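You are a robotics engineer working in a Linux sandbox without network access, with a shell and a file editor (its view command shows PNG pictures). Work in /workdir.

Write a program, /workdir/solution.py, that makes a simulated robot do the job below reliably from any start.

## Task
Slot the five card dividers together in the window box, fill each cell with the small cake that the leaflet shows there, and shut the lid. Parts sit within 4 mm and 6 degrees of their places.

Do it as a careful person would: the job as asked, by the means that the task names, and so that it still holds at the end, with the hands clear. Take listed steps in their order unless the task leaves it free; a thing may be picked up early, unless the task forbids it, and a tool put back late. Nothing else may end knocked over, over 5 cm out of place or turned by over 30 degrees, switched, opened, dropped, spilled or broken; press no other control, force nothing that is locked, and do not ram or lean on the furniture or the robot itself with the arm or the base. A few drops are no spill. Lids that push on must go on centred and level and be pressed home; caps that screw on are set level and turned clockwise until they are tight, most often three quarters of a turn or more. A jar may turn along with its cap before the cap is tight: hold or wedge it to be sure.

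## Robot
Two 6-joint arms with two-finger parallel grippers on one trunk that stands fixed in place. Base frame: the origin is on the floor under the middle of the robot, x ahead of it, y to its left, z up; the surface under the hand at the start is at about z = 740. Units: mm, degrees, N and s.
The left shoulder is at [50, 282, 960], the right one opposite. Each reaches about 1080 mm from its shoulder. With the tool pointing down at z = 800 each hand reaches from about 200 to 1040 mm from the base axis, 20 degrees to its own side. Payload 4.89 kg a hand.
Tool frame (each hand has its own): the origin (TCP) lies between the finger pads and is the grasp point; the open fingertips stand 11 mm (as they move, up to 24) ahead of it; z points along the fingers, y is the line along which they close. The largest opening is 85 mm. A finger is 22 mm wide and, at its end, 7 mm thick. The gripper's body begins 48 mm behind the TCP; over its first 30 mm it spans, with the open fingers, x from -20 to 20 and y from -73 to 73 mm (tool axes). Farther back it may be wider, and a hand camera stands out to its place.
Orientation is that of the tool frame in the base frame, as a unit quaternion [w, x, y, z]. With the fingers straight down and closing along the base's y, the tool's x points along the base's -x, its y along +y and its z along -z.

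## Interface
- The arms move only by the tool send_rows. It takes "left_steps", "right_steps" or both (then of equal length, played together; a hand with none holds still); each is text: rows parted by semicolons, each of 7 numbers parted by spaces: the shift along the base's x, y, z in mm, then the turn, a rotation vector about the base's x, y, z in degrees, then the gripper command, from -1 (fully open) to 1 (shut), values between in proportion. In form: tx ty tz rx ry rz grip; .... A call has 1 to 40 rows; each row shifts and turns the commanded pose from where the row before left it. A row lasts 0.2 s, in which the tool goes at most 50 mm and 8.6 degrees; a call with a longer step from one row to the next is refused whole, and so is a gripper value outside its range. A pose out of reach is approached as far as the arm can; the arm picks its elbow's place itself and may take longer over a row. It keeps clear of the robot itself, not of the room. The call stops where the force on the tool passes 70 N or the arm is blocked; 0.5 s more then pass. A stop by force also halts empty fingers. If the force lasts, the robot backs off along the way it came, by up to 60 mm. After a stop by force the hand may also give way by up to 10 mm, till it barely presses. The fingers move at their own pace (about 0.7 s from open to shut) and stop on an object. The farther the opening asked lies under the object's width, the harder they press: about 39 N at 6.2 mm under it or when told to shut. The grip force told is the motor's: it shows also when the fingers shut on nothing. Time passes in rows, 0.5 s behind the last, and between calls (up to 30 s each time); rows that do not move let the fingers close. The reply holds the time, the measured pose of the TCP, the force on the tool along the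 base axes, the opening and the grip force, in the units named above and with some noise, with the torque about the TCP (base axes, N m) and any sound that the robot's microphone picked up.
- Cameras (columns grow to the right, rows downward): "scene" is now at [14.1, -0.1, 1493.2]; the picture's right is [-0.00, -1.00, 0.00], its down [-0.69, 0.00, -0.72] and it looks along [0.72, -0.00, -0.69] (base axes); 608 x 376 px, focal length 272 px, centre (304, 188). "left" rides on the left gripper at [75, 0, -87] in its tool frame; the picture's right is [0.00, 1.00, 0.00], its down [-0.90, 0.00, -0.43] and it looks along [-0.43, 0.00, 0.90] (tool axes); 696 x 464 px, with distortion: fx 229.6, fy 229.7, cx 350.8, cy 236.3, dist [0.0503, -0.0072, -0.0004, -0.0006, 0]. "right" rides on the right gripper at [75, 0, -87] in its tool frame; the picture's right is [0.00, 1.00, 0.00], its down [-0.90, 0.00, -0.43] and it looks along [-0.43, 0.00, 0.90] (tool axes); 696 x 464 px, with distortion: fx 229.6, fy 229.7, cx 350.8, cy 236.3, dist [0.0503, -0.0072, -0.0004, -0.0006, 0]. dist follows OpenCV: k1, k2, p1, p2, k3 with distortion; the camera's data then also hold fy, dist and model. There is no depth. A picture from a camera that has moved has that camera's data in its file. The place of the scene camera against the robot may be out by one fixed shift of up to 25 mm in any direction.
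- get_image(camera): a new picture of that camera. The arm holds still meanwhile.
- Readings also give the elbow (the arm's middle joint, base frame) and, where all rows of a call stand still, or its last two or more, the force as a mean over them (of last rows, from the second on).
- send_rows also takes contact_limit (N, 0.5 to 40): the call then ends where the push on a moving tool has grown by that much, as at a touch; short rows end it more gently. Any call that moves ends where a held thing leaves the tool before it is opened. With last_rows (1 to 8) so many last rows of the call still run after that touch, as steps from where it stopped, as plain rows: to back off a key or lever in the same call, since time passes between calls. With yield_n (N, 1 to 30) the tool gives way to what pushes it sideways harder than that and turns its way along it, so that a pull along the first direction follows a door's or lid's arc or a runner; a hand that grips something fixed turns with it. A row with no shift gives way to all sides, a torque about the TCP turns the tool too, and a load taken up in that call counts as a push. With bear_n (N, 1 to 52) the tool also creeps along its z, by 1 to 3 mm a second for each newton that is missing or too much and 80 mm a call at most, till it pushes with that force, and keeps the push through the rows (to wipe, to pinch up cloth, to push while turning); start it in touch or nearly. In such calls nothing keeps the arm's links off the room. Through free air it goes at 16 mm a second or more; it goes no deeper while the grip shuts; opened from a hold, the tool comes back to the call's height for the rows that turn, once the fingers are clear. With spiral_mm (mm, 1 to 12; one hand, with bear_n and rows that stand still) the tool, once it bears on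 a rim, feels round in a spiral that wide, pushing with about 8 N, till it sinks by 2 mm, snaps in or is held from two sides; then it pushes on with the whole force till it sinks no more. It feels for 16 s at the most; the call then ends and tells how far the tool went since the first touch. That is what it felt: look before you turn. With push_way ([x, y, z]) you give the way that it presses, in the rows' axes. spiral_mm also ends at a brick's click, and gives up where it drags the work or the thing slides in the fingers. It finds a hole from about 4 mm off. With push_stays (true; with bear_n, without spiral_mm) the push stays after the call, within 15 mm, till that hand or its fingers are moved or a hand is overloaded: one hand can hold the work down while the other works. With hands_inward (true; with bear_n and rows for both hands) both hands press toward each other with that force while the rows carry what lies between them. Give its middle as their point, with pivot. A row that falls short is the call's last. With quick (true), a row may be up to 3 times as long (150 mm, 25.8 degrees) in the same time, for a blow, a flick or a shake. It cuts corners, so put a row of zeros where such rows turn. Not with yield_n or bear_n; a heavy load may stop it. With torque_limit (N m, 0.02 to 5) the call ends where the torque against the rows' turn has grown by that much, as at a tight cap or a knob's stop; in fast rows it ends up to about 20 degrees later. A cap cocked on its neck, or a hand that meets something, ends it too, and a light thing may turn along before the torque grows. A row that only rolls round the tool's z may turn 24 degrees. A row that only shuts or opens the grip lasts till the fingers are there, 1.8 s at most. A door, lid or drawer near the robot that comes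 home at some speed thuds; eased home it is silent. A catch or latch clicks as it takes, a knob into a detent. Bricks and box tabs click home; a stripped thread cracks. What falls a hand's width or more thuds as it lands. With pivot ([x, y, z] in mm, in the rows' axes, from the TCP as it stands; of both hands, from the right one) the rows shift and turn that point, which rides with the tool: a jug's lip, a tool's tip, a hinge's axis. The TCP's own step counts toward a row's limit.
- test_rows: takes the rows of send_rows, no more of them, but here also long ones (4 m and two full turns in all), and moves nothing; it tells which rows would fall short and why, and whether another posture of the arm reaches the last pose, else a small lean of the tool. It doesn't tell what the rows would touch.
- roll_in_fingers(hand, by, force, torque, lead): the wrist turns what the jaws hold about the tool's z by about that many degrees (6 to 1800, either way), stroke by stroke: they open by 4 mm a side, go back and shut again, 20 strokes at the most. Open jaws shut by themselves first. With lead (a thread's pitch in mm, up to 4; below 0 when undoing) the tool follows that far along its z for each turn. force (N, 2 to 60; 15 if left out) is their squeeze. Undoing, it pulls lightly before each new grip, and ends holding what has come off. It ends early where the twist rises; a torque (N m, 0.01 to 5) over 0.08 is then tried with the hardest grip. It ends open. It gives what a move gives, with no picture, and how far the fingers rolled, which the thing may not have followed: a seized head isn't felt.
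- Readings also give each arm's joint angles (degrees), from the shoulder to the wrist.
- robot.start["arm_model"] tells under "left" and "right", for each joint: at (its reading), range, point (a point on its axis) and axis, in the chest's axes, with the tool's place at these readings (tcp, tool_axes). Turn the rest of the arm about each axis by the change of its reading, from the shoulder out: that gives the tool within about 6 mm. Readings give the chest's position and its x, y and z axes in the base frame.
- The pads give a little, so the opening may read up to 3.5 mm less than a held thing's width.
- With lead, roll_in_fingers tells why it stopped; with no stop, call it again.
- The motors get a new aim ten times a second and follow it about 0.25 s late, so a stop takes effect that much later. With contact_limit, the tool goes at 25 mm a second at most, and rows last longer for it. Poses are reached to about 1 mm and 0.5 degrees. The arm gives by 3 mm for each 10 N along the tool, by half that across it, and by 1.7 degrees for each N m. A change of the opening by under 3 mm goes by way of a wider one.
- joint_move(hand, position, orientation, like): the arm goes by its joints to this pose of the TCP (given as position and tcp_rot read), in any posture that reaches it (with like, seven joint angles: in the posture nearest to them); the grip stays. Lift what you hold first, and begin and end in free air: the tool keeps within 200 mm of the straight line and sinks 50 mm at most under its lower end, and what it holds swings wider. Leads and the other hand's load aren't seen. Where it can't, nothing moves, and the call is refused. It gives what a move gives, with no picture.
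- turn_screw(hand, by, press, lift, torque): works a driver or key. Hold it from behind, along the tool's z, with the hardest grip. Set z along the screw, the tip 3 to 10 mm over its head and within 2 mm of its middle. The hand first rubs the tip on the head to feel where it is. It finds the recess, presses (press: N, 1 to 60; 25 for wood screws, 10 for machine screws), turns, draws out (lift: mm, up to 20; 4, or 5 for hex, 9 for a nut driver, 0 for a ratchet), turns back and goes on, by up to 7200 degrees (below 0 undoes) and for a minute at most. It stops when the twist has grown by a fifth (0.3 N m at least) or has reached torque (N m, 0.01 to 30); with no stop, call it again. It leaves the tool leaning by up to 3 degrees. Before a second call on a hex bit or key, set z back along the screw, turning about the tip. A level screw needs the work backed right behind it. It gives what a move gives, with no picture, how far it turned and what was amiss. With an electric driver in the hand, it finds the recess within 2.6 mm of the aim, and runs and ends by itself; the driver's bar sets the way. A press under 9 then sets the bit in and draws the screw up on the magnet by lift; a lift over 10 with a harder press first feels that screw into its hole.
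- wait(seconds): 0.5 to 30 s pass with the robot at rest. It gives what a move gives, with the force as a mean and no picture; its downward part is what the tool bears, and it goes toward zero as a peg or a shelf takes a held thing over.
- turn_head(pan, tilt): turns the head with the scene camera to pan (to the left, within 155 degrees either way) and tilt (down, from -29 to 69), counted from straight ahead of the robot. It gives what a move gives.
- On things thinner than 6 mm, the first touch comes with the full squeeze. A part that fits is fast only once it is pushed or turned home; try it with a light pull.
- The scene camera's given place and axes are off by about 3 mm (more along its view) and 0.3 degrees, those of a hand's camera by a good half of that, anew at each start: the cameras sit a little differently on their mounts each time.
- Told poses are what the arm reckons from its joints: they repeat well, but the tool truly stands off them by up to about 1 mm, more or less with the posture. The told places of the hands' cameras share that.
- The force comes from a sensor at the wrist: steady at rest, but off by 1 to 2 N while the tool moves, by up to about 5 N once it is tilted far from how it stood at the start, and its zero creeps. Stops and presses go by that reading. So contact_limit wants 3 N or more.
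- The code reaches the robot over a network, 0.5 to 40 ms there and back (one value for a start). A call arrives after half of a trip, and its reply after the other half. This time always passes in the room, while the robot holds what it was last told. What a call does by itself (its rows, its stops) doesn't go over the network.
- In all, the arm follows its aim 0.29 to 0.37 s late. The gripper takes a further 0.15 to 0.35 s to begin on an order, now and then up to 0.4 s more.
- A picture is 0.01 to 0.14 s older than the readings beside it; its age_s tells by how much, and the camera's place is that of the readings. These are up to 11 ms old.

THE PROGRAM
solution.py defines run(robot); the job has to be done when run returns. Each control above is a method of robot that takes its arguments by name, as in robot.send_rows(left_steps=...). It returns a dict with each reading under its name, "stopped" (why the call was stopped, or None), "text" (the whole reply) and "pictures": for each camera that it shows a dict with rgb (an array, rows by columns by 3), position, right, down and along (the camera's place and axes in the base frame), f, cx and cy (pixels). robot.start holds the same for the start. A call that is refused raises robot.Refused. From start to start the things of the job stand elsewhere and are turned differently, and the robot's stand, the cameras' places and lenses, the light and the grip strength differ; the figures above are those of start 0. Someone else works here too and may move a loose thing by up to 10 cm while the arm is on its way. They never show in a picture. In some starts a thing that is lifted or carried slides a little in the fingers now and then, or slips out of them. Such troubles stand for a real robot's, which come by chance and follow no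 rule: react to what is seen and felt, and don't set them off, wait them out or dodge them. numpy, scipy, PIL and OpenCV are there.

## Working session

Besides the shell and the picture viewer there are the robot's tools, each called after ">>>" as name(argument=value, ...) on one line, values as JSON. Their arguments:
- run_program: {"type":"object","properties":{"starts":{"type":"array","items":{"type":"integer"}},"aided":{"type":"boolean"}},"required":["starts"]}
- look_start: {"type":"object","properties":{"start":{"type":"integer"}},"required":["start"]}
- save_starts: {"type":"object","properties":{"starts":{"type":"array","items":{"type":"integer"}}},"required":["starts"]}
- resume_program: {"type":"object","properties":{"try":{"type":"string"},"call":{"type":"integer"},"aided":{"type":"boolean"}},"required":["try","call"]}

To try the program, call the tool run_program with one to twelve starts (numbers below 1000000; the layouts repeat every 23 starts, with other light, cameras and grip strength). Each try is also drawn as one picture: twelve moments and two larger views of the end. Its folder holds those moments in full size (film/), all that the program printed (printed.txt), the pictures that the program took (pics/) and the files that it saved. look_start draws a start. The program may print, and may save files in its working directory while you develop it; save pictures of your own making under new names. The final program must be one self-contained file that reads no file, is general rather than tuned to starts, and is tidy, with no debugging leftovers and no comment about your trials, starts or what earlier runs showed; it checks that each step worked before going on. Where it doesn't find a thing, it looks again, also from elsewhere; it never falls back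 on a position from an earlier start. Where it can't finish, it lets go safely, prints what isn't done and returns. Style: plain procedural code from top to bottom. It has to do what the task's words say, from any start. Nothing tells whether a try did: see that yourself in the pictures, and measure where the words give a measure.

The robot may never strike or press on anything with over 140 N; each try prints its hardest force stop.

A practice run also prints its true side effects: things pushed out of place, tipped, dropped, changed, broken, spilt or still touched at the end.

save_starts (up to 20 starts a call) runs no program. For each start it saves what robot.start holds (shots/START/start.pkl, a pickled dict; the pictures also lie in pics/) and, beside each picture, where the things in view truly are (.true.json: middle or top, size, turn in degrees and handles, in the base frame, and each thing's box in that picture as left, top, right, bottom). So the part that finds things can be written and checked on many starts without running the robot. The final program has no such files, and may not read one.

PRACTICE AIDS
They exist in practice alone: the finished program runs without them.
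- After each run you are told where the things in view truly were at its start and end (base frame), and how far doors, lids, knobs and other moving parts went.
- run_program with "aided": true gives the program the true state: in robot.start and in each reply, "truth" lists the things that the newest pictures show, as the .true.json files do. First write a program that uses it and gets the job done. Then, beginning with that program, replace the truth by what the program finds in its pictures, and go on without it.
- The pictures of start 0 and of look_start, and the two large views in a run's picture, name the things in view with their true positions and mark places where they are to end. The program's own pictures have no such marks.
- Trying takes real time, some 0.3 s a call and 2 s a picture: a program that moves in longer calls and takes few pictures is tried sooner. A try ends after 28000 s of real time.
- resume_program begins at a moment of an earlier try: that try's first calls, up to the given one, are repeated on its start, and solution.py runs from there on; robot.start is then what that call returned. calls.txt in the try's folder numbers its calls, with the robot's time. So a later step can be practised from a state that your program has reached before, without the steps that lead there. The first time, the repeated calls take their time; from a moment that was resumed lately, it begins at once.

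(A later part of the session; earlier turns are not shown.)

```bash
cd /workdir; ls; ls dev; wc -l dev/p*.py
```

```text
dev
pics
runs
shots
solution.py
start0
__pycache__
base0.py
base1.py
build.py
devtools.py
e_cakes.py
e_cells.py
e_cells2.py
e_fetch.py
e_plan.py
e_strays.py
off.py
p0_head.py
p1_geom.py
p2_clear.py
p3_move.py
p4_see.py
p5_find.py
p6_cakes.py
p7_plan.py
p8_look.py
p9_act.py
s.sh
t.sh
vt.py
x_collect.py
x_geom.py
x_grip.py
x_log.py
x_res.py
x_t1.py
x_t2.py
x_t3.py
x_t4.py
x_t5.py
    33 dev/p0_head.py
   120 dev/p1_geom.py
   148 dev/p2_clear.py
   195 dev/p3_move.py
   159 dev/p4_see.py
   168 dev/p5_find.py
   257 dev/p6_cakes.py
   364 dev/p7_plan.py
   245 dev/p8_look.py
   523 dev/p9_act.py
  2212 total
```

```bash
cd /workdir; cat dev/p0_head.py dev/p1_geom.py dev/p2_clear.py dev/p3_move.py
```

```text
"""Packs a window box: slots in five card dividers, sets ten small cakes as the leaflet shows, shuts the lid.

Lengths are in mm, angles in degrees, all in the robot's base frame unless said otherwise.
A tool pose is (x, y, z, yaw, pitch): the fingers always close along a level line, yaw turns the tool about the
vertical, and pitch leans it about the closing line (0 is straight down, positive points it away from its camera).
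The box frame has x along the box, y toward the hinge and z up from the table's base frame zero.
"""
import cv2
import numpy as np
from scipy import ndimage, optimize
from scipy.spatial.transform import Rotation

TABLE_Z = 740.0
BOARD_Z = TABLE_Z + 12.0
FLOOR_Z = BOARD_Z + 2.5
RIM_Z = BOARD_Z + 46.0
BOARD_HALF = np.array([160.0, 360.0])
BOX_X, BOX_Y, WALL = 152.5, 63.5, 2.5
LID_LENGTH, LID_SKIRT, LID_OPEN = 131.0, 19.0, 127.0
LONG_CARD, SHORT_CARD, CARD_HEIGHT, CARD_THICK = 298.0, 120.0, 28.0, 3.0
SLOTS = (-90.0, -30.0, 30.0, 90.0)
CAKE_HEIGHT, CAKE_RADIUS = 38.0, 21.5
KINDS = ("steamed", "sesame", "coconut", "chocolate", "yam")
SIDE = {"left": 1.0, "right": -1.0}
OTHER = {"left": "right", "right": "left"}
UP = np.array([0.0, 0.0, 1.0])
RING = np.stack([np.cos(np.arange(24) * np.pi / 12), np.sin(np.arange(24) * np.pi / 12), np.zeros(24)], 1)

state = {}


class Trouble(Exception):
    """A step did not work."""


# ---------------------------------------------------------------- geometry

def turn_z(angle):
    c, s = np.cos(np.radians(angle)), np.sin(np.radians(angle))
    return np.array([[c, -s, 0.0], [s, c, 0.0], [0.0, 0.0, 1.0]])


def heading(angle):
    return turn_z(angle)[:, 0]


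def wrap(angle):
    return (angle + 180.0) % 360.0 - 180.0


def to_world(frame, points):
    """Points of a level frame (x, y, yaw) in the base frame."""
    return np.asarray(points, float) @ turn_z(frame[2]).T + [frame[0], frame[1], 0.0]


def to_frame(frame, points):
    return (np.asarray(points, float) - [frame[0], frame[1], 0.0]) @ turn_z(frame[2])


def into_frames(frames, points):
    """The x and y of points (columns) in each of many level frames (rows)."""
    offset = np.asarray(points, float)[None, :, :2] - frames[:, None, :2]
    c, s = np.cos(np.radians(frames[:, 2:])), np.sin(np.radians(frames[:, 2:]))
    return np.stack([c * offset[..., 0] + s * offset[..., 1], c * offset[..., 1] - s * offset[..., 0]], -1)


def out_of_frames(frames, points):
    """The base frame's x and y of points (columns) that are given in each of many level frames (rows)."""
    x, y = np.asarray(points, float).T[:2]
    c, s = np.cos(np.radians(frames[:, 2:])), np.sin(np.radians(frames[:, 2:]))
    return np.stack([frames[:, :1] + c * x - s * y, frames[:, 1:2] + s * x + c * y], -1)


def outside(points, low, high):
    """How far level points lie outside a rectangle; negative inside it."""
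    beyond = np.maximum(np.subtract(low, points), np.subtract(points, high))
    return np.linalg.norm(np.maximum(beyond, 0.0), axis=-1) + np.minimum(beyond.max(-1), 0.0)


def combinations(*choices):
    """Every way to take one of each, as rows."""
    return np.stack(np.meshgrid(*choices, indexing="ij"), -1).reshape(-1, len(choices)).astype(float)


def tool_axes(poses):
    """Rotation matrices, whose columns are the tool's axes, of one tool pose or of many."""
    yaw, pitch = np.radians(np.asarray(poses)[..., 3]), np.radians(np.asarray(poses)[..., 4])
    cy, sy, cp, sp = np.cos(yaw), np.sin(yaw), np.cos(pitch), np.sin(pitch)
    x = np.stack([-cy * cp, -sy * cp, -sp], -1)
    y = np.stack([-sy, cy, 0.0 * cy], -1)
    z = np.stack([cy * sp, sy * sp, -cp], -1)
    return np.stack([x, y, z], -1)


def raised(pose, height):
    return np.asarray(pose, float) + [0.0, 0.0, height, 0.0, 0.0]


def backed(pose, distance):
    """The pose drawn back along the fingers."""
    pose = np.array(pose, float)
    pose[..., :3] -= tool_axes(pose)[..., 2] * distance
    return pose


def between(waypoints, step=12.0, turn=5.0):
    """Poses along straight lines through the waypoints, the first one included."""
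    poses = [np.array(waypoints[:1], float)]
    for a, b in zip(waypoints[:-1], waypoints[1:]):
        change = np.asarray(b, float) - a
        count = int(max(1, np.ceil(np.linalg.norm(change[:3]) / step), np.ceil(np.linalg.norm(change[3:]) / turn)))
        poses.append(a + change * np.linspace(0, 1, count + 1)[1:, None])
    return np.vstack(poses)


# ---------------------------------------------------------------- the arms' reach

SHOULDER_X, SHOULDER_Y, SHOULDER_Z = 60.0, 420.0, 960.0
UPPER_ARM, FOREARM, WRIST_ASIDE, WRIST_LINK, WRIST_TO_TCP = 425.0, 392.0, 134.0, 100.0, 242.0


def arm_shape(hand, poses):
    """How the arm stands at tool poses: spare reach, wrist roll, nearness to a straight wrist, joint places."""
    poses = np.atleast_2d(poses)
    axes = tool_axes(poses)
    shoulder = np.array([SHOULDER_X, SIDE[hand] * SHOULDER_Y, SHOULDER_Z])
    wrist = poses[:, :3] - WRIST_TO_TCP * axes[:, :, 2]
    away = wrist - shoulder
    radius = np.maximum(np.hypot(away[:, 0], away[:, 1]), WRIST_ASIDE + 1.0)
    swing = np.arctan2(away[:, 1], away[:, 0]) + SIDE[hand] * np.arcsin(WRIST_ASIDE / radius)
    outward = np.stack([np.cos(swing), np.sin(swing), 0.0 * swing], -1)
    across = np.stack([-np.sin(swing), np.cos(swing), 0.0 * swing], -1)
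    link = np.cross(axes[:, :, 2], across)
    bend = np.linalg.norm(link, axis=1)
    link /= np.maximum(bend, 1e-6)[:, None]
    inner = wrist - WRIST_LINK * link
    forearm_end = inner + SIDE[hand] * (WRIST_ASIDE - 7.0) * across
    out, up = ((inner - shoulder) * outward).sum(1), inner[:, 2] - SHOULDER_Z
    span = np.hypot(out, up)
    cosine = np.clip((UPPER_ARM ** 2 + span ** 2 - FOREARM ** 2) / (2 * UPPER_ARM * span), -1, 1)
    rise = np.arctan2(up, out) + np.arccos(cosine)
    elbow = shoulder + UPPER_ARM * (np.cos(rise)[:, None] * outward + np.sin(rise)[:, None] * [0, 0, 1.0])
    roll = np.degrees(np.arctan2((axes[:, :, 1] * -link).sum(1), -(axes[:, :, 0] * link).sum(1)))
    roll += 360.0 * np.round((poses[:, 3] - np.degrees(swing) - roll) / 360.0)
    return {"spare": UPPER_ARM + FOREARM - span, "span": span, "roll": roll, "bend": bend, "link_up": link[:, 2],
            "link_out": (link * outward).sum(1), "wrist": wrist, "inner": inner, "forearm_end": forearm_end,
            "elbow": elbow}


def reachable(hand, poses, spare=6.0):
    shape = arm_shape(hand, poses)
    return ((shape["spare"] > spare) & (shape["span"] > 260.0) & (abs(shape["roll"]) < 166.0)
            & (shape["bend"] > 0.45) & (shape["link_out"] > -0.2))


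# ---------------------------------------------------------------- clearance

def tip_lead(width):
    """How far the fingertips stand ahead of the TCP at this opening."""
    return np.sqrt(57.0 ** 2 - (width / 2 - 6.0) ** 2) - 33.0


def hand_balls(width):
    """The hand as balls (x, y, z, radius) in the tool frame."""
    tip, half, balls = tip_lead(width), width / 2, []
    for side in (-1, 1):
        for x in (-7.7, 0.0, 7.7):
            balls += [(x, side * (half + 3.2), tip - back, 3.5) for back in (3.2, 10, 18, 26, 34)]
        for x in (-2.5, 2.5):
            balls += [(x, side * (half + 6), tip - back, 6) for back in (11, 20, 29, 37)]
        for x in (-6.0, 6.0):
            balls += [(x, side * (half + 18), tip - 54, 14), (x, side * (0.5 * half + 36), tip / 2 - 64, 15)]
        balls += [(0, side * 52, -80, 21), (0, side * 22, -69, 21)]
    balls += [(0, 0, z, 42) for z in (-110, -145, -180)] + [(-42, 0, -105, 24), (48, 0, -115, 22)]
    balls += [(88, y, z, 24) for y in (-10, 10) for z in (-82, -116)]
    return np.array(balls, float)


def block(frame, middle, half, lean=0.0):
    """An obstacle: a cuboid given in a level frame and leaned about that frame's x."""
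    axes = turn_z(frame[2]) @ Rotation.from_euler("x", -lean, degrees=True).as_matrix()
    return to_world(frame, middle), axes, np.array(half, float)


def lid_point(x, along, above, angle):
    """A point of the lid in the box frame: so far from the hinge along the lid and so far outside its top."""
    c, s = np.cos(np.radians(angle)), np.sin(np.radians(angle))
    x, along, above = np.broadcast_arrays(x, along, above)
    return np.stack([x, BOX_Y - along * c + above * s, RIM_Z + 1.0 + along * s + above * c], -1)


def lid_blocks(box, angle):
    middle, side = LID_LENGTH / 2, LID_SKIRT / 2
    return [block(box, lid_point(0, middle, 0, angle), (BOX_X + 4, middle, 2), angle),
            block(box, lid_point(0, LID_LENGTH - 1, 1 - side, angle), (BOX_X + 4, 2, side + 1), angle),
            block(box, lid_point(BOX_X + 2, middle, 1 - side, angle), (2, middle, side + 1), angle),
            block(box, lid_point(-BOX_X - 2, middle, 1 - side, angle), (2, middle, side + 1), angle)]


def wall_blocks(box):
    return [block(box, middle, half) for side in (-1, 1) for middle, half in (
        ((0, side * (BOX_Y - WALL / 2), RIM_Z - 23), (BOX_X, WALL / 2, 23)),
        ((side * (BOX_X - WALL / 2), 0, RIM_Z - 23), (WALL / 2, BOX_Y, 23)))]


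def seat(card, box):
    """The frame of a card that sits in the box."""
    return np.array([*to_world(box, (card["slot"], 0, 0))[:2], box[2] + (90.0 if card["length"] == SHORT_CARD else 0)])


def cakes_at(*places):
    return [cake for cake in state["cakes"] if cake["where"] in places]


def cards_at(*places):
    return [card for card in state["cards"] if card["where"] in places]


def cake_blocks(cake, half):
    return [block((*cake["middle"][:2], yaw), (0, 0, cake["middle"][2]), (half, half, half + 2)) for yaw in (0.0, 45.0)]


def box_blocks():
    """The walls of the box and the cards in it."""
    return wall_blocks(state["box"]) + [block(seat(card, state["box"]) + card["off"], (0, 0, FLOOR_Z + 14),
                                              (card["length"] / 2, 1.5, 14)) for card in cards_at("box")]


def room_blocks():
    """The robot's own base, the leaflet and the wall behind the table, and the wall on its left with the door's lever.

    The table stands in that corner, so the walls are reckoned from the board, and kept wide of until it is found.
    """
    corner = (*state["board"][:2], 0.0) if "board" in state else (780.0, -80.0, 0.0)
    return [block(np.zeros(3), (0, 0, 480), (320, 600, 480)), block(corner, (665, 0, 900), (300, 900, 400)),
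            block(corner, (-200, 875, 1000), (900, 200, 700)), block(corner, (-300, 660, 1045), (85, 58, 30))]


def obstacles(skip=(), box=None):
    """All that is known to stand on the table, but for the things in skip ("box", "lid", "table" or records)."""
    def kept(thing):
        return not any(thing is other or (isinstance(thing, str) and thing == other) for other in skip)

    blocks = []
    box = state.get("box") if box is None else box
    if kept("table"):
        blocks += room_blocks() + [block(np.zeros(3), (1100, 0, TABLE_Z - 50), (560, 900, 50))]
        if "board" in state:
            blocks.append(block(state["board"], (0, 0, TABLE_Z), (*BOARD_HALF, BOARD_Z - TABLE_Z)))
    if box is not None and kept("box"):
        blocks.append(block(box, (0, 0, RIM_Z - 23), (BOX_X, BOX_Y, 23)))
    if box is not None and kept("lid"):
        blocks += lid_blocks(box, state["lid"])
    for card in state["cards"]:
        if kept(card) and card["where"] == "rack":
            blocks.append(block(card["frame"], (0, 0, BOARD_Z + 14), (card["length"] / 2, 3, 14)))
        if kept("table") and card["where"] != "rack":
            blocks.append(block(card["frame"], (0, 0, BOARD_Z + 5), (card["length"] / 2, 8, 5)))
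    for cake in filter(kept, cakes_at("table", "astray")):
        blocks += cake_blocks(cake, 19.0)
    return blocks


def gaps(points, radii, blocks):
    """Least distance from balls (rows: poses, columns: balls) to the obstacles, for each row."""
    least = np.full(points.shape[0], 1e3)
    low, high = points.min((0, 1)) - 110.0, points.max((0, 1)) + 110.0
    for middle, axes, half in blocks:
        extent = abs(axes) @ half
        if np.any(middle + extent < low) or np.any(middle - extent > high):
            continue
        beyond = abs((points - middle) @ axes) - half
        distance = np.linalg.norm(np.maximum(beyond, 0), axis=-1) + np.minimum(beyond.max(-1), 0)
        least = np.minimum(least, (distance - radii).min(1))
    return least


def clearance(hand, poses, width, blocks, load=None):
    """Room between the obstacles and the hand, its load (balls in the tool frame) and the wrist, at each pose."""
    poses = np.atleast_2d(poses)
    balls = hand_balls(width) if load is None else np.vstack([hand_balls(width), load])
    points = poses[:, None, :3] + balls[:, :3] @ tool_axes(poses).transpose(0, 2, 1)
    shape = arm_shape(hand, poses)
    wrist, inner, end, elbow = (shape[name] for name in ("wrist", "inner", "forearm_end", "elbow"))
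    arm = np.stack([wrist, 1.25 * wrist - 0.25 * inner, inner, (inner + end) / 2, end,
                    *(end + part * (elbow - end) for part in (0.15, 0.3, 0.5, 1.0))], 1)
    radii = np.append(balls[:, 3], [62, 50, 66, 50, 66, 54, 50, 50, 70])
    return gaps(np.concatenate([points, arm], 1), radii, blocks)


def room_along(hand, paths, widths, blocks):
    """The least clearance along each path (rows: paths, columns: poses); -1000 where the arm does not reach."""
    paths = np.asarray(paths, float)
    room = np.full(len(paths), -1e3)
    rows = np.flatnonzero(reachable(hand, paths.reshape(-1, 5), 8.0).reshape(paths.shape[:2]).all(1))
    room[rows] = 1e3
    for column, width in enumerate(np.broadcast_to(widths, paths.shape[1])):
        rows = rows[room[rows] > 0.0]
        if len(rows):
            room[rows] = np.minimum(room[rows], clearance(hand, paths[rows, column], width, blocks))
    return room


# ---------------------------------------------------------------- moving

def measured(hand):
    """The TCP's place and axes as last read."""
    reading = state["reading"]
    w, x, y, z = reading[hand + "_tcp_rot"]
    return np.array(reading[hand + "_position"], float), Rotation.from_quat([x, y, z, w]).as_matrix()


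def take_measured_pose(hand):
    """Notes where the tool stands as the pose from which it goes on, with the yaw that the wrist is wound to."""
    place, axes = measured(hand)
    yaw = np.degrees(np.arctan2(-axes[0, 1], axes[1, 1]))
    pose = np.array([*place, yaw, np.degrees(np.arctan2(axes[:, 2] @ heading(yaw), -axes[2, 2]))])
    pose[3] -= 360.0 * round(arm_shape(hand, pose)["roll"][0] / 360.0)
    state["pose"][hand] = pose


def begin(robot):
    state.clear()
    state.update(robot=robot, reading=robot.start, pose={}, width={}, load={}, held={}, mount={}, white={},
                 lid=LID_OPEN, cards=[], cakes=[], kinds=[])
    for hand in SIDE:
        state["width"][hand] = 85.0
        state["load"][hand] = state["held"][hand] = None
        state["mount"][hand] = np.zeros(3)
        take_measured_pose(hand)


def send(hand, steps, **options):
    """Plays rows of shifts and turns with the hand's opening. Returns why the robot stopped short, or None."""
    command = float(np.clip(1.0 - state["width"][hand] / 42.5, -1.0, 1.0))
    rows = "; ".join(" ".join("%.4f" % value for value in (*step, command)) for step in steps)
    state["reading"] = state["robot"].send_rows(**{hand + "_steps": rows}, **options)
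    return state["reading"]["stopped"]


def rest(hand):
    """Lets a moment pass and reads the hand anew. Returns why the robot stopped short, or None."""
    return send(hand, np.zeros((1, 6)))


def play(hand, poses, **options):
    """One row for each pose. Returns why the robot stopped short, or None."""
    for first in range(0, len(poses), 40):
        (place, axes), steps = measured(hand), []
        for pose in poses[first:first + 40]:
            steps.append([*(pose[:3] - place), *Rotation.from_matrix(tool_axes(pose) @ axes.T).as_rotvec(degrees=True)])
            place, axes = pose[:3], tool_axes(pose)
        stop = send(hand, steps, **options)
        state["pose"][hand] = np.array(pose, float)
        if not stop and (np.linalg.norm(measured(hand)[0] - place) > 7.0 or np.linalg.norm(measured(hand)[1] - axes) > 0.04):
            stop = "it fell short"
        if stop:
            take_measured_pose(hand)
            return stop
    return None


def grip_force(hand):
    return state["reading"][hand + "_grip_force"]


def opening(hand):
    return state["reading"][hand + "_gripper_width"]


def push_on(hand):
    return np.array(state["reading"][hand + "_contact_force"], float)


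def glide(hand, waypoints, step=40.0, turn=6.5):
    """Goes through the waypoints on straight lines; a stop on the way is trouble."""
    poses = between([state["pose"][hand], *waypoints], step, turn)[1:]
    stop = play(hand, poses)
    if stop:
        raise Trouble("the %s hand was stopped: %s" % (hand, stop))


def feel(hand, goal, limit, step=2.0):
    """Creeps to the goal or to a touch. Tells whether it touched."""
    return play(hand, between([state["pose"][hand], goal], step, 1.0)[1:], contact_limit=limit) is not None


def set_opening(hand, width):
    """Moves the fingers and waits till they rest."""
    calm, needed = 0, 2 if width < state["width"][hand] else 1
    state["width"][hand] = width
    for _ in range(8):
        stop = rest(hand)
        calm = calm + 1 if not stop and (abs(opening(hand) - width) < 1.6 or grip_force(hand) > 0.6) else 0
        if calm == needed:
            break


def within_reach(hand, pose, spare=15.0):
    """The pose, drawn toward the shoulder as far as the arm needs."""
    pose = np.array(pose, float)
    inward = np.array([SHOULDER_X, SIDE[hand] * SHOULDER_Y]) - pose[:2]
    for _ in range(4):
        pose[:2] += inward / np.linalg.norm(inward) * max(0.0, spare - arm_shape(hand, pose)["spare"][0]) * 1.15
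    return pose


def ways_round(start, goal):
    """Chains of poses between two of one height that lead round the box and its lid, or in over its front wall."""
    box, ahead = state["box"], -BOX_Y - 50.0
    porch, chains = (to_frame(box, goal[:3])[0], ahead, goal[2]), []
    for side in (-1, 1):
        front, back = [(side * (BOX_X + 100.0), y, goal[2]) for y in (ahead, 240.0)]
        chains += [[front], [back], [back, front], [front, back], [front, porch], [back, front, porch]]
    return [np.column_stack([to_world(box, chain), np.linspace(start[3:], goal[3:], len(chain) + 1)[1:]])
            for chain in [[porch]] + chains]


def carrying_cost(waypoints):
    """Things are best carried low, by a short way, and as little as can be over the box or the table's edge."""
    places = between(waypoints, 10.0, 1e3)[:, :3]
    over_box = outside(to_frame(state["box"], places)[:, :2], (-BOX_X, -BOX_Y), (BOX_X, BOX_Y)) < 20.0
    near_edge = np.clip((state["board"][0] - 110.0 - places[:, 0]) / 50.0, 0.0, 3.0)
    return len(places) + 6.0 * over_box.sum() + 6.0 * near_edge.sum() + 0.5 * places[:, 2].max()


def plan_route(hand, start, goal, width, blocks, load=None):
    """Waypoints from start to goal through free air, as low as is safe; None if there are none."""
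    ends = clearance(hand, [start, goal], width, blocks, load)

    def spare(waypoints, first, last):
        """The room to spare over a margin that grows from what the two ends have."""
        poses = between(waypoints, 15.0, 6.0)
        if not reachable(hand, poses[1:], 3.0).all():
            return -1e3
        way = np.append(0.0, np.cumsum(np.linalg.norm(np.diff(poses * [1, 1, 1, 2, 2], axis=0), axis=1)))
        room = clearance(hand, poses, width, blocks, load)
        margin = np.minimum(24.0, np.minimum(first + 0.2 * way, last + 0.2 * (way[-1] - way)))
        return np.min(room - margin) if room.min() > min(5.0, ends.min() - 1.0) else -1e3

    def way_up(pose, room, height):
        rise = max(0.0, height - pose[2])
        tops = [raised(pose, rise), backed(pose, rise / max(0.5, np.cos(np.radians(pose[4]))))]
        tops += [tops[0] + [*(20.0 + 0.4 * rise) * heading(yaw), 0, 0] for yaw in range(0, 360, 45)]
        return best_of([within_reach(hand, top) for top in tops], lambda top: spare([pose, top], room, 24.0))[0]

    def routes():
        yield [goal]
        for height in (830, 860, 890, 930, 970, 1010, 1060, 1120):
            up, down = way_up(start, ends[0], height), way_up(goal, ends[1], height)
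            yield [up, down, goal]
            yield [up, *(within_reach(hand, [*via[:4], 0.0], 40.0) for via in (up, down)), down, goal]
            if load is not None and height < 950:
                yield from ([up, *chain, down, goal] for chain in ways_round(up, down))

    choices = routes() if load is None else sorted(routes(), key=lambda route: carrying_cost([start, *route]))
    route, left = best_of(choices, lambda route: spare([start, *route], *ends))
    return route if left > -1e3 else None


def best_of(choices, spare):
    """The first choice with next to no lack of room, else the one that lacks least; and its room to spare."""
    best = (None, -1e9)
    for choice in choices:
        best = max(best, (choice, spare(choice)), key=lambda pair: pair[1])
        if best[1] > -2.5:
            break
    return best


def rest_pose(hand):
    return np.array([330.0, SIDE[hand] * 400.0, 1140.0, 0.0, 0.0])


def travel(hand, goal, width=None, skip=(), alone=True):
    """Goes to the goal round all known things, with the other hand out of the way."""
    other = OTHER[hand]
    if alone and np.linalg.norm(state["pose"][other] - rest_pose(other)) > 20.0:
        travel(other, rest_pose(other), alone=False)
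    start, goal = state["pose"][hand], np.asarray(goal, float)
    widest = state["width"][hand] if width is None else max(width, state["width"][hand])
    route = plan_route(hand, start, goal, widest, obstacles(skip), state["load"][hand])
    if route is None:
        raise Trouble("the %s hand finds no way to %s" % (hand, np.round(goal)))
    if width is not None:
        state["width"][hand] = width
    poses, corner = [], start
    for via in route:
        if np.linalg.norm(via - corner) > 0.01:
            poses += [*between([corner, via], 40.0, 6.8)[1:], via]
        corner = via
    stop = play(hand, poses or [goal])
    if stop:
        raise Trouble("the %s hand was stopped: %s" % (hand, stop))
    if np.linalg.norm(measured(hand)[0] - goal[:3]) > 1.5:
        glide(hand, [goal, goal])
```

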